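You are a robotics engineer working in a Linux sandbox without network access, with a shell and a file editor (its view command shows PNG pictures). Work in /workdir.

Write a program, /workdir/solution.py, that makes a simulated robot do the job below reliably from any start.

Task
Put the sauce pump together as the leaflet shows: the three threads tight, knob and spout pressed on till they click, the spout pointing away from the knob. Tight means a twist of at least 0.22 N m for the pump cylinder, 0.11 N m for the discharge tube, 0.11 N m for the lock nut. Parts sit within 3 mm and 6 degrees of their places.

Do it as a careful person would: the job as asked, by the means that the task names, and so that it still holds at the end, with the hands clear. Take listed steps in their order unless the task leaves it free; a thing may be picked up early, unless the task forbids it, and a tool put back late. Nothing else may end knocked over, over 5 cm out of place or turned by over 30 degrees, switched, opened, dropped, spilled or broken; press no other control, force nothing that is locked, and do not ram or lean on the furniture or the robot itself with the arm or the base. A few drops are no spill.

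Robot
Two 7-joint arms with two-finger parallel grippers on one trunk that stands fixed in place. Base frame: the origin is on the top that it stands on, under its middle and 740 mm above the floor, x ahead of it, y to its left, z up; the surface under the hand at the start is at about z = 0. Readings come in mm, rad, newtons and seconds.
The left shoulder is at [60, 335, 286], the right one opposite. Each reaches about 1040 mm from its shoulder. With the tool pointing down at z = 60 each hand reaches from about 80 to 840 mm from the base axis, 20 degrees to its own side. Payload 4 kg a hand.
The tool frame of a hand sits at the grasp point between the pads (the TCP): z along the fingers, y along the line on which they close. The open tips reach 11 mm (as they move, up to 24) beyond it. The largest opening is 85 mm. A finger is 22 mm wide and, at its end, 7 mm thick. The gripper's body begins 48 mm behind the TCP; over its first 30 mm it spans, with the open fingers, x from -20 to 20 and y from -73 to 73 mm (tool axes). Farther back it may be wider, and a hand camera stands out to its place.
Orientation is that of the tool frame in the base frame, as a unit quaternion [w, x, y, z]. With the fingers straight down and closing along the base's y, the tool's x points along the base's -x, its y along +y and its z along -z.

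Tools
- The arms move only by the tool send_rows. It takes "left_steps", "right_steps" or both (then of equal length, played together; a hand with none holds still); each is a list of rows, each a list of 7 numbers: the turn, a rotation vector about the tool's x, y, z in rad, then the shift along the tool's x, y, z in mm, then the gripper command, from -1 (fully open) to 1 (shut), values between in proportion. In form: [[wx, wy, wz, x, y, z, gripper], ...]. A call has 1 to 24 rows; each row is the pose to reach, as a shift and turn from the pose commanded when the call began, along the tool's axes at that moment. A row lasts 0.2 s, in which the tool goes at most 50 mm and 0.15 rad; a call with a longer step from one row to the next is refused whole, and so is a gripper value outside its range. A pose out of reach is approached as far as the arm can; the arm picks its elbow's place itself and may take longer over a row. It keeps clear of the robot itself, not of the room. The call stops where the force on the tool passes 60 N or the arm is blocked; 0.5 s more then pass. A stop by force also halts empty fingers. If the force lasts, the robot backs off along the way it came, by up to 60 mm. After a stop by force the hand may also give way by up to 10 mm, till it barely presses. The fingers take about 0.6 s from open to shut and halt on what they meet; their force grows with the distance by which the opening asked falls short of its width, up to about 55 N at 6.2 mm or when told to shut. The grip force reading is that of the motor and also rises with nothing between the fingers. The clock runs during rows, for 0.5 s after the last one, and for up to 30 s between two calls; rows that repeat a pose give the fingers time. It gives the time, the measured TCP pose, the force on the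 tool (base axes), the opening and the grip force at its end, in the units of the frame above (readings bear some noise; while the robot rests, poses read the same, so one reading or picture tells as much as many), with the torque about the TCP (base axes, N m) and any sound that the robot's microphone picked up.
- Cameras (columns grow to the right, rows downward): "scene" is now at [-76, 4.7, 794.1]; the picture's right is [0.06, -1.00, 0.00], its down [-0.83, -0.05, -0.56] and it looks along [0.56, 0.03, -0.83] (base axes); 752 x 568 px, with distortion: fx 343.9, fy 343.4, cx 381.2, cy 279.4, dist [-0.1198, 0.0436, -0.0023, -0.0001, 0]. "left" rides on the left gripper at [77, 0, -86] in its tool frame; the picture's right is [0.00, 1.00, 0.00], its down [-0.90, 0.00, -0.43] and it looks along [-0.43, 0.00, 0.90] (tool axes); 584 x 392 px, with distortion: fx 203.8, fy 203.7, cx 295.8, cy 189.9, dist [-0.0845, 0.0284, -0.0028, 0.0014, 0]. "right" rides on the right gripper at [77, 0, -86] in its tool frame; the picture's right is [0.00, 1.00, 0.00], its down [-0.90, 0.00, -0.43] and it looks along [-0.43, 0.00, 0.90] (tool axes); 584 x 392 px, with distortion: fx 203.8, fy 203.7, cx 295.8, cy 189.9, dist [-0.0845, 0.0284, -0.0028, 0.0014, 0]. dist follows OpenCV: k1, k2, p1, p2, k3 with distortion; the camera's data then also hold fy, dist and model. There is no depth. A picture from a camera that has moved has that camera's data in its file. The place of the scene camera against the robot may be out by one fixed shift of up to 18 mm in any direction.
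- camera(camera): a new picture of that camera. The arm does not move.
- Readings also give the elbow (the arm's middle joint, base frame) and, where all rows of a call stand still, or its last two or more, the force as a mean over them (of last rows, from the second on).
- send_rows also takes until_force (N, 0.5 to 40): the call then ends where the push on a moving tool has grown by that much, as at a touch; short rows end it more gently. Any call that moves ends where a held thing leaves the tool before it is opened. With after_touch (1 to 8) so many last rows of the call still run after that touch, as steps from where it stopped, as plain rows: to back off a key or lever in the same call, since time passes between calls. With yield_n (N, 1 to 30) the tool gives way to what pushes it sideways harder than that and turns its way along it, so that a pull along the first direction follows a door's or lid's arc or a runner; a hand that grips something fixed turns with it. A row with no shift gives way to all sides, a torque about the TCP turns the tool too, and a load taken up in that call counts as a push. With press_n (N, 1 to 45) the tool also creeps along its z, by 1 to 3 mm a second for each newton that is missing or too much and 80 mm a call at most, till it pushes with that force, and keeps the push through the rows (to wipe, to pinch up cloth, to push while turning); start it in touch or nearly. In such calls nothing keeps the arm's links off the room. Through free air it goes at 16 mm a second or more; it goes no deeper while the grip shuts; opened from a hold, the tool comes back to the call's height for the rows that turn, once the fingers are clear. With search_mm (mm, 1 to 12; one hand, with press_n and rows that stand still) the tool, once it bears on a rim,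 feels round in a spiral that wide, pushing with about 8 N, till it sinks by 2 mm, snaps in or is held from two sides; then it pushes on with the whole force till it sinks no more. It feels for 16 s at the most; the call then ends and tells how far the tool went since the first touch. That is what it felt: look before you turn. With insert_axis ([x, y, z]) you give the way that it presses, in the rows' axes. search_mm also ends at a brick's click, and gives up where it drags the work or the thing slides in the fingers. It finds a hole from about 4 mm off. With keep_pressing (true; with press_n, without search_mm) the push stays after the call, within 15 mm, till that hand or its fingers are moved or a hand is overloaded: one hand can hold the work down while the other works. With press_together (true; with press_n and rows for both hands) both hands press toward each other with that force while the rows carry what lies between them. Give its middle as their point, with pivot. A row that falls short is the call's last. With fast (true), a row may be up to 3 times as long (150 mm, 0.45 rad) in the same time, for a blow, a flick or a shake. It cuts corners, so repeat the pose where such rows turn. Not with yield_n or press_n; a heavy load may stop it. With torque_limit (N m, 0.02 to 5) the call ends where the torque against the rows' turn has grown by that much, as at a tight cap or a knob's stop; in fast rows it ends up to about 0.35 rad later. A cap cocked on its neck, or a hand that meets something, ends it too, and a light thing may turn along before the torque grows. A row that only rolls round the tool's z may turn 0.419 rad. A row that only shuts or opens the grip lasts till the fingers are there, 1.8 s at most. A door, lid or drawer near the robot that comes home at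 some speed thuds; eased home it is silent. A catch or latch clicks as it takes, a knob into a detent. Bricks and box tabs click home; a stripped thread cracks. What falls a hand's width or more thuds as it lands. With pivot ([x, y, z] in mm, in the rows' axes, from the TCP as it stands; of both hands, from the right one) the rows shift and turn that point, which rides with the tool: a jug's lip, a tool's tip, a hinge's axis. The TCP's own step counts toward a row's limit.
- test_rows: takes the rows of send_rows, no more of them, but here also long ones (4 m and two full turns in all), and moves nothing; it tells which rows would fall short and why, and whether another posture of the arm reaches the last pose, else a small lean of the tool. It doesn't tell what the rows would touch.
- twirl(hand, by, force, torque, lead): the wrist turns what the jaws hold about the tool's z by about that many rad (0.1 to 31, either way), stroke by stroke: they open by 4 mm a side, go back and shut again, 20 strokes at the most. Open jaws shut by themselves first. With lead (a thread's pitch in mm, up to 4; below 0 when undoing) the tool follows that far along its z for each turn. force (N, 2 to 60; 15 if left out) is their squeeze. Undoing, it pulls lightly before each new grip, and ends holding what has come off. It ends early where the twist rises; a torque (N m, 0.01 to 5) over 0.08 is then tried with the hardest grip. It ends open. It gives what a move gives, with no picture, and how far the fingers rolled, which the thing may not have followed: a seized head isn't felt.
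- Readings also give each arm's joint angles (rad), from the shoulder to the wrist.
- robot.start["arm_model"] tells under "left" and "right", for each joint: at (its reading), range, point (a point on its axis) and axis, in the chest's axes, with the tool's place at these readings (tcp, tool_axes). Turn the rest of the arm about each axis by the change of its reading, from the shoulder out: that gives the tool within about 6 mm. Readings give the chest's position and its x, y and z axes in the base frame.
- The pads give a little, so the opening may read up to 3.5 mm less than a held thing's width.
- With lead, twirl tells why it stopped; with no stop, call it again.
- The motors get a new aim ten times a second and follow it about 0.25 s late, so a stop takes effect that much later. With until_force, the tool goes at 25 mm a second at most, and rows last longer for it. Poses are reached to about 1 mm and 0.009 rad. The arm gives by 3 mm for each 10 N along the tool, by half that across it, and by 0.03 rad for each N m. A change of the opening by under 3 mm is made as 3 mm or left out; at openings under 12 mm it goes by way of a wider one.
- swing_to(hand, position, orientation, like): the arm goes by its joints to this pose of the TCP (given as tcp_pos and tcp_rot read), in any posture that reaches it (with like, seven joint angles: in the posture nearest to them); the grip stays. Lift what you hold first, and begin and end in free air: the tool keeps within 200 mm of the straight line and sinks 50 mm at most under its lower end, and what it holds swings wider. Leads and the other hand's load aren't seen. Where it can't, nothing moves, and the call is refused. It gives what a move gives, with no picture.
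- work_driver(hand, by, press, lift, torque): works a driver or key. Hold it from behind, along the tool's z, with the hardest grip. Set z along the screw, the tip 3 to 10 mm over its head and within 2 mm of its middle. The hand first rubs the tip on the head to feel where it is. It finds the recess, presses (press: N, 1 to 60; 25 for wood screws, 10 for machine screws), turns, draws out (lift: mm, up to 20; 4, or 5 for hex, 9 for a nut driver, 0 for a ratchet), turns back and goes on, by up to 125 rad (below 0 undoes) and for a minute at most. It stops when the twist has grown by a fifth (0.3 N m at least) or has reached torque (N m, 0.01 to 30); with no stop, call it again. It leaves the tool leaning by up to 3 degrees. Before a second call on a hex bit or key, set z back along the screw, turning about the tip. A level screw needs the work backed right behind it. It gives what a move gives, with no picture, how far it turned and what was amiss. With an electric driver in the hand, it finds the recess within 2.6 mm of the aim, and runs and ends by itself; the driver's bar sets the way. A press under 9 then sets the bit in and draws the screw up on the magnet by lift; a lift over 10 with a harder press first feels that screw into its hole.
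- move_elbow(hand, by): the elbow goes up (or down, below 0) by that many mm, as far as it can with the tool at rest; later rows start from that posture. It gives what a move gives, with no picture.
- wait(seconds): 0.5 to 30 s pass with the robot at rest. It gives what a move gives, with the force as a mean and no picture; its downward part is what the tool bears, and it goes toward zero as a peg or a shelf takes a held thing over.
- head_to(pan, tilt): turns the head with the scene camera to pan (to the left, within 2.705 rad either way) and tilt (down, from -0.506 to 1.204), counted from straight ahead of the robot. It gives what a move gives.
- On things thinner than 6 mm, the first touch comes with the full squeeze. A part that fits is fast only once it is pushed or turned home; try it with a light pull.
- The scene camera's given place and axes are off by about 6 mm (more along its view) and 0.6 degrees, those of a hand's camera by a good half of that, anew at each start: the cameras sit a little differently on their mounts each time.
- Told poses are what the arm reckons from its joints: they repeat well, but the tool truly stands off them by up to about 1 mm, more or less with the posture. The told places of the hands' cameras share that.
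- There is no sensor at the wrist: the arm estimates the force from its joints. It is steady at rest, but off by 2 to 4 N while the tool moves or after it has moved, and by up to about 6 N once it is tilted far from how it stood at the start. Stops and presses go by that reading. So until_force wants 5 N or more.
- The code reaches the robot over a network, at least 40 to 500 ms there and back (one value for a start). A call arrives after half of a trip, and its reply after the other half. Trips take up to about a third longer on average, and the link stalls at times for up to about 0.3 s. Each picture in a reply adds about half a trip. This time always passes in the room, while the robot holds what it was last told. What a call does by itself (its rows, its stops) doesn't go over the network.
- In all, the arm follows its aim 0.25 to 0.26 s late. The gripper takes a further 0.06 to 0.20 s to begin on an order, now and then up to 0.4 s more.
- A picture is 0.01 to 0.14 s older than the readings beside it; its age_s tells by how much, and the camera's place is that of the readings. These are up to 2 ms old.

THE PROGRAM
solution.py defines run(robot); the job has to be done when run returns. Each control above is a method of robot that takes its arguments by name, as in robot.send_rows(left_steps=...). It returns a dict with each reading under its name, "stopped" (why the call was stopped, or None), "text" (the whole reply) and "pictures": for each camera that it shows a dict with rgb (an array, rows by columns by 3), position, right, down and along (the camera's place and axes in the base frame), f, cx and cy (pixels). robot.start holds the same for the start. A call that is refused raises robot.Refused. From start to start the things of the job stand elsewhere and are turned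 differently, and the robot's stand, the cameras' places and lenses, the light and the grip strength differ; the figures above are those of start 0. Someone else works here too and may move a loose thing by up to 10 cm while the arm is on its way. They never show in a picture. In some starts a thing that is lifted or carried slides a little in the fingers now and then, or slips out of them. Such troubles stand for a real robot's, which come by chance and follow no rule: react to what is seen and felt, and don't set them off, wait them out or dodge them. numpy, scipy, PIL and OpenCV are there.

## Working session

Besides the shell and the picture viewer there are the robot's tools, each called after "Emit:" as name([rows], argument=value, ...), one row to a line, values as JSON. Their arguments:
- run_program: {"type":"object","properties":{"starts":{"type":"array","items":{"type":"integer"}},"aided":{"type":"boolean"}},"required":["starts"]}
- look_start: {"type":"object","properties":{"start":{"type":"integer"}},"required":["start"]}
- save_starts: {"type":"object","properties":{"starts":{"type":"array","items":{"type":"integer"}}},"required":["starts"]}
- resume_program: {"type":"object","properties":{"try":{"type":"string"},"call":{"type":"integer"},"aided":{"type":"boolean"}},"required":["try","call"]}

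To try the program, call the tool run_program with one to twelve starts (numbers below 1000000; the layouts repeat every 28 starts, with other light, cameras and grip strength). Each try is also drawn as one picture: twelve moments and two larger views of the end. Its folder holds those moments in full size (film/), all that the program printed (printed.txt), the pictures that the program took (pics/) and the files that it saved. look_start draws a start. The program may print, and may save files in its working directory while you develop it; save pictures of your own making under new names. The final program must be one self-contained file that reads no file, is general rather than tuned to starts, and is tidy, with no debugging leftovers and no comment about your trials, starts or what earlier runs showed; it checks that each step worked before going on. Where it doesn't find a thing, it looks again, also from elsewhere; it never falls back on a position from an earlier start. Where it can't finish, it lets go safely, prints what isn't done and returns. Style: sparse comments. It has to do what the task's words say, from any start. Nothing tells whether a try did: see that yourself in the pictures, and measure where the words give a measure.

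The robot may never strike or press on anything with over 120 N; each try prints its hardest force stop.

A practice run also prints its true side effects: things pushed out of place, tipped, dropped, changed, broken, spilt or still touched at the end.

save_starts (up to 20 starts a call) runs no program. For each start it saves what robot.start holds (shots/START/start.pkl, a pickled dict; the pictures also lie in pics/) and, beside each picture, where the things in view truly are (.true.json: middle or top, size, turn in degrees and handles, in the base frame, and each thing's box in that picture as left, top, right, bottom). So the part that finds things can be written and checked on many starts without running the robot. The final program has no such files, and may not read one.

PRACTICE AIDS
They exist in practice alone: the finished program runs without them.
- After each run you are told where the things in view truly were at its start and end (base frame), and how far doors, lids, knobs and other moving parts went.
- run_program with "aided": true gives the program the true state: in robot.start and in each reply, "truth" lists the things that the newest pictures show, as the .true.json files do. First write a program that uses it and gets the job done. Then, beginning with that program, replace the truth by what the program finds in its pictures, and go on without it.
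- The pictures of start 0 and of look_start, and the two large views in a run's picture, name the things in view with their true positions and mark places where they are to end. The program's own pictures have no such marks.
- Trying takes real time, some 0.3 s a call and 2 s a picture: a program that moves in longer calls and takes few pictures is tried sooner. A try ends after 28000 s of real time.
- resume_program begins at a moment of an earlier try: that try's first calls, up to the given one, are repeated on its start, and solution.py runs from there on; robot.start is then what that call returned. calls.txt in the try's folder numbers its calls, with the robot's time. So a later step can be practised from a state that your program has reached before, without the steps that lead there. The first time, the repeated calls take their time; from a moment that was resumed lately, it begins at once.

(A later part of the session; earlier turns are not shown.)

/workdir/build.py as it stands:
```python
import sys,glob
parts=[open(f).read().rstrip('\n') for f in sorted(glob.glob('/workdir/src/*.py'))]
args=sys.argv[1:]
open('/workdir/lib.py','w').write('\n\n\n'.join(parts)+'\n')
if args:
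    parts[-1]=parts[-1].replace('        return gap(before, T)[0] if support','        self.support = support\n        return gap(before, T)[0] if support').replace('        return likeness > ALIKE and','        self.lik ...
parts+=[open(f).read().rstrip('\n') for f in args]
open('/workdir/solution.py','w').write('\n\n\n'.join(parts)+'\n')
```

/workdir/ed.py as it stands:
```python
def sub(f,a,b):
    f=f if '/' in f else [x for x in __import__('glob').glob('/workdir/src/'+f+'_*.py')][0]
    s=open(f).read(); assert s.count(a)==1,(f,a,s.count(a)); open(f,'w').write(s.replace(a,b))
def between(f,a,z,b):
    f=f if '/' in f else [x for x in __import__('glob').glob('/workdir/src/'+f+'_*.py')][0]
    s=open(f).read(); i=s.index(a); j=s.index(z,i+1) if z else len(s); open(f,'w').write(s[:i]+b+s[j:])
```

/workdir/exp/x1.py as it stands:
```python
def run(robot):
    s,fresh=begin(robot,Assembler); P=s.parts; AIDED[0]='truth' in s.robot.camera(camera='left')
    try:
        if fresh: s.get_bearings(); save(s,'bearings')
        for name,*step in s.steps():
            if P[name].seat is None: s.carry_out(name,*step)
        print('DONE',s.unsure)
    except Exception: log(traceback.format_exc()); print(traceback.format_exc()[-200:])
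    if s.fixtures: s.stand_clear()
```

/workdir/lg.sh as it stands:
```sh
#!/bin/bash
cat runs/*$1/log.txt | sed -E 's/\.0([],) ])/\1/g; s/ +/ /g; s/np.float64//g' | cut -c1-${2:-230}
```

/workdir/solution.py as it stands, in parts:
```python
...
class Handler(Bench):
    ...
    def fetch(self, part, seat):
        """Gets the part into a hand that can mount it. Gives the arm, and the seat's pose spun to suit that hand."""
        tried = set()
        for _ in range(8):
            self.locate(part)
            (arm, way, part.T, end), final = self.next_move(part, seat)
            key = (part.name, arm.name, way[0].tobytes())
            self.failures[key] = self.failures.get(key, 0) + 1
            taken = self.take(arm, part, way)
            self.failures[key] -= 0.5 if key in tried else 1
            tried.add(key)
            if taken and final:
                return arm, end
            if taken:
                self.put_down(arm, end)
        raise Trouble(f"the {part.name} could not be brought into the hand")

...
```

```bash
cd /workdir; python3 - <<'EOF'
from ed import *
sub('j','''            self.failures[key] -= 0.5 if key in tried else 1
            tried.add(key)
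''','''            self.failures[key] -= 0.7  # a grip that is needed again and again gives way to others
''')
sub('j','''        tried = set()
''','')
EOF
cat exp/x7.py | head -2; python3 build.py exp/dev.py exp/x1.py; python3 -c "import ast;ast.parse(open('solution.py').read())"; cp -r src src_bak_066; sed -n 110,214p src/g_parts.py
```

```text
STAGE={174:('first collar',12,14),176:('washer',8,-13),179:('guide bush',8,12),181:('lock nut',6,-10),182:('seal',8,6),184:('second collar',-48,-10),187:('knob',8,8),188:('spring',8,14)}
def run(robot):
        self.home, self.spins = self.home @ roll(np.radians(15)), np.radians(np.arange(0, 360, 30))
        self.on_peg, self.off_peg = deque((1.6, 1.9, 1.3, 2.2, 1.0)), deque(np.arange(0.1, 2.3, 0.35))

    def grasps(self, mounting):
        last_resort = 6.0 if not mounting else 0.0 if abs(self.T[2, 2]) > 0.98 else np.inf
        pinches = [(grip, width, cost + last_resort) for grip, width, cost in super().grasps(True)]
        walls = [(grasp(np.array([0, 17.5 * side, 2.5]), self.WALL, depth, pitch), self.WALL, abs(pitch) + 0.3 * (4 - depth))
                 for side in (1, -1) for depth in (4, 1.3) for pitch in (0, 0.25, -0.25, 0.5, -0.5)]
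        return pinches if mounting else walls + pinches


class Plate(Part):
    ASKEW = (0.0, 0.13, -0.13, 0.26, -0.26, 0.4, -0.4)

    def __init__(self):
        shape = block((0, 0, 2.5), (60, 28, 2.5))
        for u, radius in ((BIG_PORT, 10.3), (SMALL_PORT, 7.1)):
            shape += hole((u, 0, 5), radius)
        super().__init__("bridge plate", shape, "black", [], home=(205, -135, 21), squeeze=12.0)

    def grasps(self, mounting):
        """To be mounted it is held square. Where it leans on something, it can be taken askew and laid flat."""
        if mounting:
            return [(grasp(np.array([u, 0, 2.5]), 56, depth, pitch, side), 56.0,
                     0.1 * abs(u - 20) + 0.2 * (7 - depth) + 2 * abs(pitch))
                    for u in (20, 30) for depth in (7, 1.3) for pitch in (0, 0.3, -0.3) for side in (1, -1)]
        widths = 56 * np.cos(self.ASKEW) + 5 * np.sin(np.abs(self.ASKEW))
        return [(pose((u, 0, 2.5), rot(-askew * EX)) @ grasp(np.zeros(3), width, depth + 28 * np.sin(abs(askew)), pitch, side),
                 width, 0.02 * abs(u) + 1.3 - depth + 6 * abs(askew) + 2 * abs(pitch))
                for askew, width in zip(self.ASKEW, widths) for u in (0, 20, -20, 40, -40) for depth in (1.3, 0.4)
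                for pitch in (0, 0.2, -0.2) for side in (1, -1)]

    def layings(self):
        return [([rot(askew * EX) for askew in self.ASKEW], SPINS[::4])]


class Spout(Part):
    def __init__(self):
        shape = lathe((6.4, 0), (10.8, 0), (10.8, 15.3), (10.8, 20.2), (6.3, 24.3)) + pipe(
            [(0, 0, 24.3), (0, 0, 34.5), (2.3, 0, 39.8), (7.5, 0, 42), (45, 0, 42.6), (51.6, 0, 39.7), (62, 0, 24.8)], 5.9)
        super().__init__("spout", shape, "red", [])

    def grasps(self, mounting):
        ways = [(grasp(10 * UP, 21.6, depth, pitch, side, azimuth) @ pose(aside * EX), 21.6,
                 1.5 * abs(pitch - 0.8) + 0.1 * (9 - depth) + 0.15 * abs(aside))
                for depth in (9, 6, 4) for pitch in np.radians((30, 40, 50, 60, 70, 80, 90))
                for azimuth in (np.pi / 2, -np.pi / 2) for side in (1, -1) for aside in (0, 5, -5)]
        if mounting:
            return ways
        return ways + [(pose((x, 0, 42.3), rot(EY * np.pi / 2)) @ grasp(np.zeros(3), 11.8, depth, pitch, side, azimuth + lean),
                        11.8, 0.5 + 0.03 * abs(x - 26) + 0.2 * (6 - depth) + abs(lean))
                       for x in (26, 18, 36) for depth in (6, 3, 1) for pitch in np.radians((65, 78, 90, 102, 115))
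                       for side in (1, -1) for azimuth in (np.pi / 2, -np.pi / 2) for lean in (0, 0.25, -0.25)]

    def rests(self):
        return [rot(EX * np.radians(tilt)) for tilt in (102, -102, 80, -80)]


def thinned(items, count):
    return items[np.random.default_rng(0).permutation(len(items))[:count]]


def skin(solids):
    """Points spread over the outside of the solids."""
    points = []
    for s in solids:
        spans = [np.linspace(-h, h, 2 + int(h / 6)) for h in s.half]
        if len(spans) == 2:
            angles = np.linspace(0, 2 * np.pi, 4 * (2 + int(s.half[0] / 10)), endpoint=False)
            local = [s.half[0] * heading(a) + z * UP for a in angles for z in spans[1]]
        else:
            local = lattice(*spans, 0)[:, :3]
        points.append(apply(s.T, local))
    return np.vstack(points)


def kit():
    """The parts in the leaflet's order."""
    cylinder = lathe((16.5, 0), (19.6, 0), (19.6, 2.4), (20.7, 2.4), (20.7, 15.4), (20.3, 15.4), (20.3, 84.6), (16.5, 84.6))
    tube = lathe((11.3, 0), (14.6, 0), (14.6, 17.5), (7.5, 24), (7.5, 74.5), (11.7, 74.5), (11.7, 90.5), (5.7, 90.5),
                 (5.7, 135), (3.7, 135))
    plunger = lathe((0, 0), (16.1, 0), (16.1, 14.5), (3.9, 14.5), (3.9, 167.3), (3.0, 168.5), (0, 168.5))
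    bush = lathe((4.2, 0), (9.2, 0), (9.2, 5.2), (14, 5.2), (14, 15), (4.2, 15))
    knob = lathe((4.5, 0), (10.5, 0), (10.5, 12), (18.9, 15.2), (18.9, 24.3), (13.1, 31.2), (0, 31.2))
    collars = [Part(f"{which} collar", ring(4.4, 11.3, 10), "blue", [(5, 11.3, (4, 2))], (0, 90), (0, 15, 30),
                    home=(-258.3, v, 17), squeeze=4.0) for which, v in (("first", -55), ("second", -120))]
    return [
        Part("body", BODY, "steel", [], usual=0.5, marked=slice(1)),
        Ball("white ball", 8.0, "white"),
        Ball("blue ball", 6.5, "blue"),
        Seal(),
        Part("cylinder", cylinder, "steel", [(68, 20.3, (10, 14)), (50, 20.3, (12, 8))], (0, 90, 180), squeeze=12.0),
        Part("discharge tube", tube, "steel", [(82.5, 11.7, (7.5, 5)), (60, 7.5, (8, 5)), (112, 5.7, (7, 4))], (0, 92.3, 84),
             squeeze=12.0, usual=0.42),
        Part("plunger", plunger, "white", [(150, 3.9, (10,)), (60, 3.9, (7, 4)), (90, 3.9, (6, 3)), (30, 3.9, (7, 4)),
                                           (7.2, 16.1, (6, 3))], (0, 94.5), usual=0.4, marked=slice(1)),
        Plate(),
        Part("lock nut", ring(6.9, 13.6, 12), "brass", [(6, 13.6, (3.5, 2))], (0, 45, 90), squeeze=12.0),
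        Part("guide bush", bush, "white", [(10.1, 14, (4, 2, 1))], (0, 45, 90, 135, 180), (25, 32), squeeze=4.0),
        *collars,
        Part("spring", ring(7, 9, 50), "wire", [(36, 9, (7, 4)), (25, 9, (7, 4)), (14, 9, (7, 4))], (0, 90), squeeze=3.0,
             layer="grain", usual=0.38),
        Part("washer", ring(4.6, 11.9, 5), "red", [(2.5, 11.9, (5, 1.3))], leans=(0, 15, 30), home=(60, -105, 21), squeeze=4.0),
        Part("knob", knob, "black", [(20, 18.9, (6, 4, 9)), (6, 10.5, (4,))], (0, 55, 70, 90, 180), usual=0.65),
        Spout()]
```

Emit:
run_program(starts=[196,200,201,205,206,207,208,211,213,214,220,223])

```text
start 196: the program ran to its end; ended at 2214 s after 1217 calls; force stops 0; side effects: none; picture: runs/066_start196/film.png
truly, at the start (base frame, mm): large valve ball middle [496.0, 169.0, 20.0], turned 116.0 degrees; small valve ball middle [296.0, -35.0, 7.0], turned -10.0 degrees; cylinder seal middle [651.0, -28.0, 23.0], turned 135.0 degrees; plunger middle [651.0, -170.0, 96.0], turned -152.0 degrees; bridge plate middle [435.0, 230.0, 24.0], turned 135.0 degrees; guide bush middle [648.0, 74.0, 20.0], turned 135.0 degrees; gauging collar middle [752.0, -108.0, 22.0], turned 135.0 degrees; gauging collar middle [706.0, -154.0, 22.0], turned 135.0 degrees; return spring middle [538.0, -167.0, 37.0], turned 110.0 degrees; spring washer middle [516.0, 106.0, 24.0], turned 135.0 degrees; pump cylinder middle [588.0, -62.0, 33.0], turned -71.0 degrees; discharge tube middle [624.0, -96.0, 25.0], turned -75.0 degrees; lock nut middle [332.0, 60.0, 18.0], turned -134.0 degrees; pump knob middle [347.0, 165.0, 28.0], turned -57.0 degrees; pump spout middle [243.0, 91.0, 20.0], turned 24.0 degrees; sauce pump leaflet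 middle [354.0, -260.0, 133.0], turned 131.0 degrees
truly, at the end (base frame, mm): cylinder seal middle [504.0, -27.0, 28.0], turned 117.0 degrees; plunger middle [505.0, -26.0, 134.0], turned -133.0 degrees; bridge plate middle [489.0, -9.0, 119.0], turned 133.0 degrees; guide bush middle [505.0, -26.0, 124.0], turned 142.0 degrees; gauging collar middle [504.0, -26.0, 146.0], turned 178.0 degrees; gauging collar middle [505.0, -26.0, 136.0], turned 178.0 degrees; return spring middle [506.0, -27.0, 176.0], turned 131.0 degrees; spring washer middle [505.0, -26.0, 203.0], turned 135.0 degrees; pump cylinder middle [504.0, -27.0, 73.0], turned 82.0 degrees; discharge tube middle [462.0, 19.0, 94.0], turned 167.0 degrees; lock nut middle [462.0, 19.0, 127.0], turned 178.0 degrees; pump knob middle [505.0, -26.0, 224.0], turned -82.0 degrees; pump spout middle [443.0, 39.0, 171.0], turned 133.0 degrees; sauce pump leaflet middle [354.0, -260.0, 133.0], turned 131.0 degrees
DONE []

start 200: the program ran to its end; ended at 1937 s after 1143 calls; force stops 0; side effects: none; picture: runs/066_start200/film.png
truly, at the start (base frame, mm): large valve ball middle [612.0, 84.0, 20.0], turned 103.0 degrees; cylinder seal middle [615.0, 7.0, 23.0], turned 135.0 degrees; plunger middle [713.0, 7.0, 96.0], turned -75.0 degrees; bridge plate middle [399.0, 265.0, 24.0], turned 135.0 degrees; guide bush middle [514.0, -187.0, 13.0], turned -70.0 degrees; gauging collar middle [716.0, -73.0, 22.0], turned 135.0 degrees; gauging collar middle [670.0, -119.0, 22.0], turned 135.0 degrees; return spring middle [402.0, 118.0, 37.0], turned 72.0 degrees; spring washer middle [481.0, 142.0, 24.0], turned 135.0 degrees; pump cylinder middle [436.0, -91.0, 32.0],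 turned -26.0 degrees; discharge tube middle [263.0, 94.0, 23.0], turned -93.0 degrees; lock nut middle [346.0, 175.0, 18.0], turned -103.0 degrees; pump knob middle [356.0, 1.0, 28.0], turned 65.0 degrees; pump spout middle [223.0, 178.0, 20.0], turned -44.0 degrees; sauce pump leaflet middle [277.0, -184.0, 133.0], turned 141.0 degrees; pump body middle [449.0, 25.0, 25.0], turned 135.0 degrees
truly, at the end (base frame, mm): cylinder seal middle [472.0, 7.0, 28.0], turned 117.0 degrees; plunger middle [472.0, 6.0, 134.0], turned -122.0 degrees; bridge plate middle [457.0, 24.0, 119.0], turned 134.0 degrees; guide bush middle [472.0, 6.0, 124.0], turned -39.0 degrees; gauging collar middle [472.0, 6.0, 146.0], turned -158.0 degrees; gauging collar middle [472.0, 6.0, 136.0], turned -154.0 degrees; return spring middle [474.0, 6.0, 176.0], turned 33.0 degrees; spring washer middle [472.0, 6.0, 203.0], turned 148.0 degrees; pump cylinder middle [472.0, 6.0, 73.0], turned -127.0 degrees; discharge tube middle [430.0, 51.0, 94.0], turned -81.0 degrees; lock nut middle [430.0, 51.0, 127.0], turned -134.0 degrees; pump knob middle [472.0, 6.0, 224.0], turned 109.0 degrees; pump spout middle [410.0, 71.0, 171.0], turned 134.0 degrees
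DONE []

start 201: the program ran to its end; ended at 2242 s after 1239 calls; force stops 0; side effects: none; picture: runs/066_start201/film.png
truly, at the start (base frame, mm): large valve ball middle [624.0, 62.0, 20.0], turned -106.0 degrees; small valve ball middle [581.0, -10.0, 19.0], turned -102.0 degrees; cylinder seal middle [651.0, -28.0, 23.0], turned 135.0 degrees; plunger middle [598.0, 106.0, 96.0], turned -83.0 degrees; bridge plate middle [435.0, 230.0, 24.0], turned 135.0 degrees; guide bush middle [537.0, 174.0, 20.0], turned -161.0 degrees; gauging collar middle [752.0, -108.0, 22.0], turned 135.0 degrees; gauging collar middle [706.0, -154.0, 22.0], turned 135.0 degrees; return spring middle [444.0, -142.0, 8.0], turned 149.0 degrees; spring washer middle [516.0, 106.0, 24.0], turned 135.0 degrees; pump cylinder middle [554.0, -66.0, 33.0], turned 139.0 degrees; discharge tube middle [370.0, 137.0, 25.0], turned 118.0 degrees; lock nut middle [346.0, 21.0, 18.0], turned -26.0 degrees; pump knob middle [323.0, 84.0, 28.0], turned -54.0 degrees; pump spout middle [286.0, 181.0, 20.0], turned -72.0 degrees; sauce pump leaflet middle [275.0, -158.0, 133.0], turned 131.0 degrees
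truly, at the end (base frame, mm): cylinder seal middle [502.0, -27.0, 28.0], turned 148.0 degrees; plunger middle [503.0, -27.0, 134.0], turned 5.0 degrees; bridge plate middle [486.0, -11.0, 119.0], turned 132.0 degrees; guide bush middle [503.0, -27.0, 124.0], turned 170.0 degrees; gauging collar middle [502.0, -27.0, 146.0], turned 106.0 degrees; gauging collar middle [503.0, -27.0, 136.0], turned 171.0 degrees; return spring middle [502.0, -27.0, 176.0], turned 22.0 degrees; spring washer middle [502.0, -27.0, 203.0], turned 86.0 degrees; pump cylinder middle [503.0, -27.0, 73.0], turned -68.0 degrees; discharge tube middle [460.0, 18.0, 94.0], turned -64.0 degrees; lock nut middle [460.0, 18.0, 127.0], turned -14.0 degrees; pump knob middle [503.0, -27.0, 224.0], turned -34.0 degrees; pump spout middle [441.0, 38.0, 171.0], turned 134.0 degrees
white ball: the white ball slipped from the fingers
white ball: the white ball is not on the pump
white ball: the fingers missed the white ball
blue ball: the fingers missed the blue ball
DONE []

start 205: the program ran to its end; ended at 2796 s after 1345 calls; force stops 0; side effects: none; picture: runs/066_start205/film.png
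truly, at the start (base frame, mm): large valve ball middle [569.0, -167.0, 20.0], turned 147.0 degrees; small valve ball middle [376.0, 58.0, 19.0], turned 42.0 degrees; cylinder seal middle [651.0, -99.0, 23.0], turned 135.0 degrees; plunger middle [717.0, -404.0, 10.0], turned 44.0 degrees; bridge plate middle [435.0, 159.0, 24.0], turned 135.0 degrees; guide bush middle [618.0, -185.0, 20.0], turned -78.0 degrees; gauging collar middle [752.0, -179.0, 22.0], turned 135.0 degrees; gauging collar middle [706.0, -225.0, 22.0], turned 135.0 degrees; return spring middle [438.0, -145.0, 37.0], turned 47.0 degrees; spring washer middle [516.0, 36.0, 24.0], turned 135.0 degrees; pump cylinder middle [575.0, -235.0, 33.0], turned 71.0 degrees; discharge tube middle [474.0, -182.0, 25.0], turned 82.0 degrees; lock nut middle [539.0, -46.0, 18.0], turned -81.0 degrees; pump knob middle [396.0, -30.0, 28.0], turned -52.0 degrees; pump spout middle [392.0, 88.0, 21.0], turned -37.0 degrees; sauce pump leaflet middle [232.0, -188.0, 133.0], turned 138.0 degrees
truly, at the end (base frame, mm): cylinder seal middle [503.0, -101.0, 28.0], turned 174.0 degrees; plunger middle [503.0, -100.0, 134.0], turned 141.0 degrees; bridge plate middle [488.0, -82.0, 119.0], turned 130.0 degrees; guide bush middle [503.0, -100.0, 124.0], turned -58.0 degrees; gauging collar middle [503.0, -100.0, 146.0], turned 108.0 degrees; gauging collar middle [503.0, -100.0, 136.0], turned -49.0 degrees; return spring middle [503.0, -100.0, 176.0], turned -41.0 degrees; spring washer middle [503.0, -100.0, 203.0], turned 131.0 degrees; pump cylinder middle [502.0, -101.0, 73.0], turned -120.0 degrees; discharge tube middle [463.0, -53.0, 94.0], turned 102.0 degrees; lock nut middle [463.0, -53.0, 127.0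], turned 175.0 degrees; pump knob middle [503.0, -100.0, 224.0], turned 86.0 degrees; pump spout middle [445.0, -32.0, 171.0], turned 130.0 degrees
cylinder: the cylinder slipped from the fingers
first collar: the first collar slipped from the fingers
spout: the spout slipped from the fingers
DONE []

start 206: the program ran to its end; ended at 3721 s after 1577 calls; force stops 0; side effects: none; picture: runs/066_start206/film.png
truly, at the start (base frame, mm): large valve ball middle [545.0, 152.0, 20.0], turned 157.0 degrees; small valve ball middle [554.0, -7.0, 19.0], turned 134.0 degrees; cylinder seal middle [651.0, -28.0, 23.0], turned 135.0 degrees; plunger middle [542.0, 37.0, 96.0], turned -38.0 degrees; bridge plate middle [435.0, 230.0, 24.0], turned 135.0 degrees; guide bush middle [606.0, 90.0, 20.0], turned -107.0 degrees; gauging collar middle [752.0, -108.0, 22.0], turned 135.0 degrees; gauging collar middle [706.0, -154.0, 22.0], turned 135.0 degrees; return spring middle [819.0, -39.0, 8.0], turned -46.0 degrees; spring washer middle [516.0, 106.0, 24.0], turned 135.0 degrees; pump cylinder middle [353.0, 35.0, 33.0], turned 128.0 degrees; discharge tube middle [487.0, -117.0, 25.0], turned -174.0 degrees; lock nut middle [694.0, 17.0, 18.0], turned 10.0 degrees; pump knob middle [188.0, 50.0, 16.0], turned 72.0 degrees; pump spout middle [363.0, 163.0, 21.0], turned 171.0 degrees; sauce pump leaflet middle [371.0, -262.0, 133.0], turned 138.0 degrees
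truly, at the end (base frame, mm): cylinder seal middle [503.0, -33.0, 28.0], turned 77.0 degrees; plunger middle [503.0, -33.0, 134.0], turned -3.0 degrees; bridge plate middle [490.0, -14.0, 119.0], turned 124.0 degrees; guide bush middle [503.0, -33.0, 124.0], turned 51.0 degrees; gauging collar middle [503.0, -33.0, 146.0], turned 74.0 degrees; gauging collar middle [503.0, -33.0, 136.0], turned 162.0 degrees; return spring middle [504.0, -33.0, 176.0], turned 10.0 degrees; spring washer middle [503.0, -33.0, 203.0], turned 120.0 degrees; pump cylinder middle [503.0, -33.0, 73.0], turned -107.0 degrees; discharge tube middle [469.0, 19.0, 94.0], turned 22.0 degrees; lock nut middle [469.0, 19.0, 127.0], turned 52.0 degrees; pump knob middle [503.0, -33.0, 224.0], turned 25.0 degrees; pump spout middle [453.0, 42.0, 171.0], turned 125.0 degrees; sauce pump leaflet middle [371.0, -262.0, 133.0], turned 138.0 degrees
lock nut: the lock nut slipped from the fingers
guide bush: the guide bush does not sit in the fingers as it should
second collar: the second collar slipped from the fingers
spring: no hand can take the spring
spring: no hand can take the spring
spring: the spring slipped from the fingers
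knob: the knob slipped from the fingers
spout: the spout slipped from the fingers
spout: the spout slipped from the fingers
spout: the spout slipped from the fingers
DONE []

start 207: the program ran to its end; ended at 1715 s after 1032 calls; force stops 0; side effects: none; picture: runs/066_start207/film.png
truly, at the start (base frame, mm): large valve ball middle [810.0, -97.0, 20.0], turned 72.0 degrees; small valve ball middle [460.0, -89.0, 19.0], turned 151.0 degrees; cylinder seal middle [671.0, -28.0, 23.0], turned 135.0 degrees; plunger middle [707.0, -200.0, 96.0], turned -23.0 degrees; bridge plate middle [455.0, 230.0, 24.0], turned 135.0 degrees; guide bush middle [562.0, -182.0, 20.0], turned 95.0 degrees; gauging collar middle [772.0, -108.0, 22.0], turned 135.0 degrees; gauging collar middle [726.0, -154.0, 22.0], turned 135.0 degrees; return spring middle [603.0, -131.0, 37.0], turned -29.0 degrees; spring washer middle [536.0, 106.0, 24.0], turned 135.0 degrees; pump cylinder middle [505.0, -118.0, 32.0], turned 112.0 degrees; discharge tube middle [414.0, 49.0, 25.0], turned -14.0 degrees; lock nut middle [350.0, 20.0, 18.0], turned -80.0 degrees; pump knob middle [645.0, 96.0, 28.0], turned 64.0 degrees; pump spout middle [238.0, 106.0, 15.0], turned 123.0 degrees; sauce pump leaflet middle [304.0, -224.0, 133.0], turned 126.0 degrees
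truly, at the end (base frame, mm): cylinder seal middle [520.0, -23.0, 28.0], turned 85.0 degrees; plunger middle [520.0, -23.0, 134.0], turned -28.0 degrees; bridge plate middle [505.0, -6.0, 119.0], turned 130.0 degrees; guide bush middle [520.0, -24.0, 124.0], turned 101.0 degrees; gauging collar middle [519.0, -23.0, 146.0], turned 108.0 degrees; gauging collar middle [520.0, -23.0, 136.0], turned 130.0 degrees; return spring middle [520.0, -23.0, 176.0], turned -20.0 degrees; spring washer middle [520.0, -23.0, 203.0], turned 153.0 degrees; pump cylinder middle [520.0, -23.0, 73.0], turned 52.0 degrees; discharge tube middle [480.0, 24.0, 94.0], turned -62.0 degrees; lock nut middle [480.0, 24.0, 127.0], turned -89.0 degrees; pump knob middle [520.0, -23.0, 224.0], turned 59.0 degrees; pump spout middle [462.0, 45.0, 171.0], turned 130.0 degrees; sauce pump leaflet middle [304.0, -224.0, 133.0], turned 126.0 degrees
DONE []

start 208: the program ran to its end; ended at 2126 s after 1203 calls; force stops 0; side effects: none; picture: runs/066_start208/film.png
truly, at the start (base frame, mm): large valve ball middle [484.0, -5.0, 20.0], turned -151.0 degrees; small valve ball middle [530.0, -49.0, 19.0], turned -97.0 degrees; cylinder seal middle [651.0, -99.0, 23.0], turned 135.0 degrees; plunger middle [738.0, -118.0, 96.0], turned 171.0 degrees; bridge plate middle [435.0, 159.0, 24.0], turned 135.0 degrees; guide bush middle [559.0, -244.0, 20.0], turned -34.0 degrees; gauging collar middle [752.0, -179.0, 22.0], turned 135.0 degrees; gauging collar middle [706.0, -225.0, 22.0], turned 135.0 degrees; return spring middle [581.0, 49.0, 37.0], turned -128.0 degrees; spring washer middle [516.0, 36.0, 24.0], turned 135.0 degrees; pump cylinder middle [536.0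, -177.0, 33.0], turned -149.0 degrees; discharge tube middle [234.0, 41.0, 23.0], turned -177.0 degrees; lock nut middle [547.0, 87.0, 18.0], turned -74.0 degrees; pump knob middle [330.0, -54.0, 28.0], turned 177.0 degrees; pump spout middle [441.0, -152.0, 21.0], turned 9.0 degrees; pump body middle [484.0, -81.0, 25.0], turned 135.0 degrees
truly, at the end (base frame, mm): cylinder seal middle [499.0, -100.0, 28.0], turned 147.0 degrees; plunger middle [498.0, -100.0, 134.0], turned -100.0 degrees; bridge plate middle [482.0, -83.0, 119.0], turned 132.0 degrees; guide bush middle [498.0, -100.0, 124.0], turned -9.0 degrees; gauging collar middle [498.0, -100.0, 146.0], turned 75.0 degrees; gauging collar middle [498.0, -100.0, 136.0], turned 132.0 degrees; return spring middle [497.0, -101.0, 176.0], turned -179.0 degrees; spring washer middle [498.0, -100.0, 203.0], turned 141.0 degrees; pump cylinder middle [499.0, -100.0, 73.0], turned -82.0 degrees; discharge tube middle [457.0, -54.0, 94.0], turned -81.0 degrees; lock nut middle [457.0, -54.0, 127.0], turned -67.0 degrees; pump knob middle [498.0, -100.0, 224.0], turned -144.0 degrees; pump spout middle [438.0, -33.0, 171.0], turned 132.0 degrees
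DONE []

start 211: the program ran to its end; ended at 2311 s after 1151 calls; force stops 0; side effects: none; picture: runs/066_start211/film.png
truly, at the start (base frame, mm): large valve ball middle [605.0, -152.0, 20.0], turned -60.0 degrees; small valve ball middle [644.0, -241.0, 19.0], turned -175.0 degrees; cylinder seal middle [651.0, -28.0, 23.0], turned 135.0 degrees; plunger middle [578.0, -224.0, 96.0], turned 58.0 degrees; bridge plate middle [435.0, 230.0, 24.0], turned 135.0 degrees; guide bush middle [578.0, 4.0, 20.0], turned 112.0 degrees; gauging collar middle [752.0, -108.0, 22.0], turned 135.0 degrees; gauging collar middle [706.0, -154.0, 22.0], turned 135.0 degrees; return spring middle [649.0, -148.0, 37.0], turned 23.0 degrees; spring washer middle [516.0, 106.0, 24.0], turned 135.0 degrees; pump cylinder middle [520.0, -175.0, 32.0], turned 136.0 degrees; discharge tube middle [526.0, 56.0, 25.0], turned 56.0 degrees; lock nut middle [571.0, -99.0, 18.0], turned -169.0 degrees; pump knob middle [568.0, 147.0, 28.0], turned 157.0 degrees; pump spout middle [288.0, 78.0, 18.0], turned 73.0 degrees; sauce pump leaflet middle [282.0, -175.0, 133.0], turned 130.0 degrees
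truly, at the end (base frame, mm): cylinder seal middle [504.0, -31.0, 28.0], turned 117.0 degrees; plunger middle [505.0, -31.0, 134.0], turned 77.0 degrees; bridge plate middle [489.0, -13.0, 119.0], turned 135.0 degrees; guide bush middle [505.0, -31.0, 124.0], turned 104.0 degrees; gauging collar middle [505.0, -31.0, 146.0], turned 173.0 degrees; gauging collar middle [505.0, -31.0, 136.0], turned 104.0 degrees; return spring middle [505.0, -32.0, 176.0], turned 42.0 degrees; spring washer middle [505.0, -30.0, 203.0], turned 102.0 degrees; pump cylinder middle [505.0, -30.0, 73.0], turned -95.0 degrees; discharge tube middle [462.0, 15.0, 94.0], turned -79.0 degrees; lock nut middle [462.0, 15.0, 127.0], turned -109.0 degrees; pump knob middle [505.0, -31.0, 224.0], turned 132.0 degrees; pump spout middle [443.0, 35.0, 171.0], turned 133.0 degrees
cylinder: the left arm found no way to [364. 156. 110.]
DONE []

start 213: the program ran to its end; ended at 2192 s after 1178 calls; force stops 0; side effects: none; picture: runs/066_start213/film.png
truly, at the start (base frame, mm): large valve ball middle [429.0, 159.0, 20.0], turned -129.0 degrees; small valve ball middle [680.0, -154.0, 19.0], turned -179.0 degrees; cylinder seal middle [671.0, -28.0, 23.0], turned 135.0 degrees; plunger middle [606.0, 0.0, 96.0], turned -83.0 degrees; bridge plate middle [455.0, 230.0, 24.0], turned 135.0 degrees; guide bush middle [574.0, -72.0, 20.0], turned 58.0 degrees; gauging collar middle [772.0, -108.0, 22.0], turned 135.0 degrees; gauging collar middle [726.0, -154.0, 22.0], turned 135.0 degrees; return spring middle [562.0, -121.0, 37.0], turned 108.0 degrees; spring washer middle [536.0, 106.0, 24.0], turned 135.0 degrees; pump cylinder middle [600.0, -161.0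, 33.0], turned 148.0 degrees; discharge tube middle [505.0, -147.0, 23.0], turned -115.0 degrees; lock nut middle [501.0, 129.0, 18.0], turned -153.0 degrees; pump knob middle [424.0, 50.0, 28.0], turned 51.0 degrees; pump spout middle [276.0, 73.0, 16.0], turned -4.0 degrees; sauce pump leaflet middle [367.0, -253.0, 133.0], turned 134.0 degrees
truly, at the end (base frame, mm): cylinder seal middle [523.0, -26.0, 28.0], turned 148.0 degrees; plunger middle [524.0, -26.0, 134.0], turned -85.0 degrees; bridge plate middle [507.0, -9.0, 119.0], turned 134.0 degrees; guide bush middle [523.0, -27.0, 124.0], turned -151.0 degrees; gauging collar middle [524.0, -27.0, 146.0], turned 101.0 degrees; gauging collar middle [523.0, -27.0, 136.0], turned 137.0 degrees; return spring middle [522.0, -27.0, 176.0], turned 67.0 degrees; spring washer middle [523.0, -27.0, 203.0], turned 119.0 degrees; pump cylinder middle [523.0, -26.0, 73.0], turned -163.0 degrees; discharge tube middle [480.0, 19.0, 94.0], turned 10.0 degrees; lock nut middle [480.0, 19.0, 127.0], turned -178.0 degrees; pump knob middle [524.0, -26.0, 224.0], turned 95.0 degrees; pump spout middle [461.0, 38.0, 171.0], turned 135.0 degrees; sauce pump leaflet middle [367.0, -253.0, 133.0], turned 134.0 degrees
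bridge plate: the bridge plate slipped from the fingers
guide bush: the right arm found no way to [602. -67.  83.]
spring: the spring slipped from the fingers
DONE []

start 214: the program ran to its end; ended at 2207 s after 1167 calls; force stops 3, the hardest at 89 N; side effects: none; picture: runs/066_start214/film.png
truly, at the start (base frame, mm): large valve ball middle [629.0, 87.0, 20.0], turned 116.0 degrees; small valve ball middle [523.0, -152.0, 19.0], turned -36.0 degrees; cylinder seal middle [580.0, 43.0, 23.0], turned 135.0 degrees; plunger middle [485.0, -123.0, 96.0], turned -106.0 degrees; bridge plate middle [364.0, 301.0, 24.0], turned 135.0 degrees; guide bush middle [556.0, -218.0, 13.0], turned 44.0 degrees; gauging collar middle [681.0, -37.0, 22.0], turned 135.0 degrees; gauging collar middle [635.0, -83.0, 22.0], turned 135.0 degrees; return spring middle [508.0, 213.0, 37.0], turned -109.0 degrees; spring washer middle [445.0, 177.0, 24.0], turned 135.0 degrees; pump cylinder middle [699.0, 22.0, 32.0], turned 123.0 degrees; discharge tube middle [500.0, -29.0, 25.0], turned 80.0 degrees; lock nut middle [358.0, 137.0, 18.0], turned 93.0 degrees; pump knob middle [372.0, -22.0, 28.0], turned 83.0 degrees; pump spout middle [272.0, 237.0, 21.0], turned -18.0 degrees; sauce pump leaflet middle [259.0, -167.0, 133.0], turned 141.0 degrees
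truly, at the end (base frame, mm): cylinder seal middle [430.0, 41.0, 28.0], turned 146.0 degrees; bridge plate middle [415.0, 59.0, 119.0], turned 132.0 degrees; guide bush middle [430.0, 41.0, 124.0], turned 78.0 degrees; gauging collar middle [430.0, 41.0, 146.0], turned 127.0 degrees; gauging collar middle [430.0, 41.0, 136.0], turned 170.0 degrees; return spring middle [430.0, 40.0, 176.0], turned -162.0 degrees; spring washer middle [430.0, 41.0, 203.0], turned 127.0 degrees; pump cylinder middle [430.0, 42.0, 73.0], turned 44.0 degrees; discharge tube middle [389.0, 88.0, 94.0], turned 31.0 degrees; lock nut middle [389.0, 88.0, 127.0], turned 82.0 degrees; pump knob middle [430.0, 41.0, 224.0], turned 170.0 degrees; pump spout middle [370.0, 108.0, 171.0], turned 132.0 degrees
bridge plate: the right hand can't get at the pump
bridge plate: the right arm found no way to [455. -58.  62.]
DONE []

start 220: the program ran to its end; ended at 1324 s after 461 calls; force stops 0; side effects: none; picture: runs/066_start220/film.png
truly, at the start (base frame, mm): large valve ball middle [370.0, 211.0, 20.0], turned -158.0 degrees; small valve ball middle [396.0, 144.0, 19.0], turned 3.0 degrees; cylinder seal middle [651.0, -28.0, 23.0], turned 135.0 degrees; plunger middle [897.0, -160.0, 10.0], turned -135.0 degrees; bridge plate middle [435.0, 230.0, 24.0], turned 135.0 degrees; guide bush middle [539.0, -155.0, 20.0], turned -158.0 degrees; gauging collar middle [752.0, -108.0, 22.0], turned 135.0 degrees; gauging collar middle [706.0, -154.0, 22.0], turned 135.0 degrees; return spring middle [700.0, 16.0, 37.0], turned -4.0 degrees; spring washer middle [516.0, 106.0, 24.0], turned 135.0 degrees; pump cylinder middle [435.0, -135.0, 26.0], turned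 -167.0 degrees; discharge tube middle [257.0, 163.0, 23.0], turned 103.0 degrees; lock nut middle [626.0, 101.0, 18.0], turned -141.0 degrees; pump knob middle [353.0, 117.0, 28.0], turned -34.0 degrees; pump spout middle [395.0, -64.0, 17.0], turned 119.0 degrees; sauce pump leaflet middle [256.0, -158.0, 133.0], turned 140.0 degrees
truly, at the end (base frame, mm): large valve ball middle [501.0, -28.0, 34.0], turned 135.0 degrees; small valve ball middle [458.0, 16.0, 33.0], turned -37.0 degrees; cylinder seal middle [502.0, -28.0, 29.0], turned -176.0 degrees; plunger middle [897.0, -160.0, 10.0], turned -135.0 degrees; bridge plate middle [435.0, 230.0, 24.0], turned 135.0 degrees; guide bush middle [539.0, -155.0, 20.0], turned -158.0 degrees; gauging collar middle [752.0, -108.0, 22.0], turned 135.0 degrees; gauging collar middle [706.0, -154.0, 22.0], turned 135.0 degrees; return spring middle [700.0, 16.0, 37.0], turned -4.0 degrees; spring washer middle [516.0, 106.0, 24.0], turned 135.0 degrees; pump cylinder middle [435.0, -135.0, 26.0], turned -167.0 degrees; discharge tube middle [257.0, 163.0, 23.0], turned 103.0 degrees; lock nut middle [626.0, 101.0, 18.0], turned -141.0 degrees; pump knob middle [353.0, 117.0, 28.0], turned -34.0 degrees; pump spout middle [395.0, -64.0, 17.0], turned 119.0 degrees
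cylinder: the cylinder is not to be found
cylinder: the cylinder is not to be found
cylinder: the cylinder is not to be found
    try: r=f(s,*a,**k)
           ~^^^^^^^^^^
  File "solution.py", line 2445, in carry_out
    raise Trouble(f"the {name} could not be mounted")
<run_path>.Trouble: the cylinder could not be mounted

start 223: the program ran to its end; ended at 2426 s after 1298 calls; force stops 0; side effects: none; picture: runs/066_start223/film.png
truly, at the start (base frame, mm): large valve ball middle [336.0, 243.0, 20.0], turned -86.0 degrees; small valve ball middle [411.0, -27.0, 19.0], turned 13.0 degrees; cylinder seal middle [615.0, 7.0, 23.0], turned 135.0 degrees; plunger middle [591.0, -237.0, 96.0], turned -94.0 degrees; bridge plate middle [399.0, 265.0, 24.0], turned 135.0 degrees; guide bush middle [780.0, 35.0, 8.0], turned 52.0 degrees; gauging collar middle [716.0, -73.0, 22.0], turned 135.0 degrees; gauging collar middle [670.0, -119.0, 22.0], turned 135.0 degrees; return spring middle [549.0, -12.0, 37.0], turned 160.0 degrees; spring washer middle [481.0, 142.0, 24.0], turned 135.0 degrees; pump cylinder middle [510.0, -97.0, 33.0], turned -112.0 degrees; discharge tube middle [255.0, 122.0, 25.0], turned -35.0 degrees; lock nut middle [332.0, 169.0, 18.0], turned 79.0 degrees; pump knob middle [339.0, 40.0, 28.0], turned -155.0 degrees; pump spout middle [192.0, 197.0, 15.0], turned 58.0 degrees; sauce pump leaflet middle [298.0, -206.0, 133.0], turned 150.0 degrees
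truly, at the end (base frame, mm): cylinder seal middle [470.0, 12.0, 28.0], turned 117.0 degrees; plunger middle [469.0, 11.0, 134.0], turned -53.0 degrees; bridge plate middle [454.0, 29.0, 119.0], turned 132.0 degrees; guide bush middle [469.0, 11.0, 124.0], turned -63.0 degrees; gauging collar middle [469.0, 12.0, 146.0], turned 93.0 degrees; gauging collar middle [469.0, 11.0, 136.0], turned -162.0 degrees; return spring middle [469.0, 10.0, 176.0], turned -140.0 degrees; spring washer middle [469.0, 11.0, 203.0], turned 109.0 degrees; pump cylinder middle [469.0, 11.0, 73.0], turned 137.0 degrees; discharge tube middle [427.0, 58.0, 94.0], turned 143.0 degrees; lock nut middle [427.0, 58.0, 127.0], turned 69.0 degrees; pump knob middle [469.0, 11.0, 224.0], turned 157.0 degrees; pump spout middle [409.0, 79.0, 171.0], turned 132.0 degrees
spout: the spout slipped from the fingers
DONE []
```

```bash
cd /workdir; ./lg.sh 066_start220 420 | sed -n 1,4p; ./lg.sh 066_start220 160 | grep -E "search|GONE" ; ./lg.sh 066_start214 260 | grep -n -B6 -A4 -E "stopped.*(force|block)|N\b.*stop" | grep -v "^--" | cut -c1-260 | head -90
```

```text
[96s c38] search 25.3s 10 views; missing ['cylinder']
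[174s c53] bearings 35.1s [483.45 -9.2 0.48] [array([-4.24, 2.29, -1. ]), array([-1.19, 4.73, 0.54])]
[174s c53] body [ 0 0 25] t0 | white ball [238 -76 22] t0 | blue ball [172 -47 19] t0 | seal [-130 -105 22] t0 | discharge tube [284 38 24] t83 | plunger [-397 -186 11] t94 | bridge plate [ 205 -135 23] t1 | lock nut [ -21 -179 18] t1 | guide bush [-142 65 20] t6 | first collar [-258 -55 22] t0 | second collar [-258 -120 22] t0 | spring [-134 -171 38] t2 | washer [ 60 -105 23] t1 | knob [184 3 28] t0 | spout [ 26 102
[174s c53] === checkpoint bearings
[96s c38] search 25.3s 10 views; missing ['cylinder']
[411s c174] search 17.5s 10 views; missing ['cylinder']
[441s c177] search 0.0s 0 views; missing ['cylinder']
[459s c182] search 1.3s 1 views; missing []
[476s c188] search 8.2s 2 views; missing ['cylinder']
[516s c199] search 5.2s 3 views; missing ['cylinder']
[587s c228] search 17.9s 10 views; missing ['cylinder']
[638s c236] search 4.4s 1 views; missing ['cylinder']
[643s c237] search 0.0s 0 views; missing ['cylinder']
[699s c262] search 13.9s 9 views; missing ['cylinder']
[725s c265] search 0.0s 0 views; missing ['cylinder']
[726s c266] search 0.0s 0 views; missing ['cylinder']
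[783s c293] search 17.3s 10 views; missing ['cylinder']
[829s c300] search 4.5s 1 views; missing ['cylinder']
[834s c301] search 0.0s 0 views; missing ['cylinder']
[892s c326] search 13.0s 9 views; missing ['cylinder']
[917s c329] search 0.0s 0 views; missing ['cylinder']
[930s c337] search 8.1s 3 views; missing ['cylinder']
[1008s c366] search 17.1s 10 views; missing ['cylinder']
[1053s c373] search 1.2s 1 views; missing []
[1121s c389] search 3.6s 2 views; missing ['cylinder']
[1146s c398] search 3.8s 3 views; missing ['cylinder']
[1219s c428] search 15.9s 10 views; missing ['cylinder']
[1247s c431] search 0.0s 0 views; missing ['cylinder']
[1248s c432] search 0.0s 0 views; missing ['cylinder']
[1295s c455] search 14.0s 9 views; missing ['cylinder']
[1321s c458] search 0.0s 0 views; missing ['cylinder']
[1322s c459] search 0.0s 0 views; missing ['cylinder']
134-[930s c536] > send_rows {} right hand out of reach, approached as far as the arm can: row 1 (row 1: the arm would meet the other arm; short by 13 mm and 0.017 rad)
135-[931s c537] > send_rows {} right hand out of reach, approached as far as the arm can: row 1 (row 1: the arm would meet the other arm; short by 22 mm and 0 rad)
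136-[932s c538] REFUSED swing_to it found no way there; nothing moved
137-[932s c539] > send_rows {} right hand out of reach, approached as far as the arm can: row 1 (row 1: the arm would meet the other arm; short by 22 mm and 0 rad)
138-[937s c541] > send_rows {} right hand out of reach, approached as far as the arm can: row 8 (row 8: the arm would meet the other arm; short by 17 mm and 0 rad)
139-[942s c543] > send_rows {} right hand out of reach, approached as far as the arm can: row 4 (row 4: the arm would meet the other arm; short by 25 mm and 0 rad)
140:[945s c544] > send_rows {} stopped in row 12 (right hand): the force on the tool passed its limit at 80 N (the readings are from after the stop); 
141-[948s c545] > send_rows {} right hand out of reach, approached as far as the arm can: row 9 (row 9: the arm would meet the other arm; short by 23 mm and 0 rad)
142-[950s c546] REFUSED swing_to it found no way there; nothing moved
143-[950s c547] > send_rows {} right hand out of reach, approached as far as the arm can: row 1 (row 1: the arm would meet the other arm; short by 22 mm and 0 rad)
144-[951s c548] REFUSED swing_to it found no way there; nothing moved
145-[951s c549] > send_rows {} right hand out of reach, approached as far as the arm can: row 1 (row 1: the arm would meet the other arm; short by 19 mm and 0 rad)
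146-[955s c550] PRINT bridge plate: the right arm found no way to [455. -58. 62.]
147-[958s c552] > send_rows {} right hand out of reach, approached as far as the arm can: row 9 (row 9: the arm would meet the other arm; short by 8 mm and 0 rad)
148:[963s c553] > send_rows {} stopped in row 14 (right hand): the force on the tool passed its limit at 82 N (the readings are from after the stop); 
149-[968s c555] > send_rows {} right hand out of reach, approached as far as the arm can: row 10 (row 10: the arm would meet the other arm; short by 22 mm and 0 rad)
150:[973s c556] > send_rows {} stopped in row 10 (right hand): the force on the tool passed its limit at 89 N (the readings are from after the stop); 
151-[976s c557] > send_rows {} right hand out of reach, approached as far as the arm can: row 6 (row 6: the arm would meet the other arm; short by 8 mm and 0 rad)
152-[978s c558] > swing_to {'hand': 'right'} 
153-[984s c560] held bridge plate 0.17 d [-0.01 2.14 0.16] [-0.1 -0.6 0.1] end [19.65 2.09 16.11] th 75
154-[1010s c574] pump 0.8s sup 0.68 moved 1.3 [-1.7 -0.2] -3 [76, 77, 78]
```

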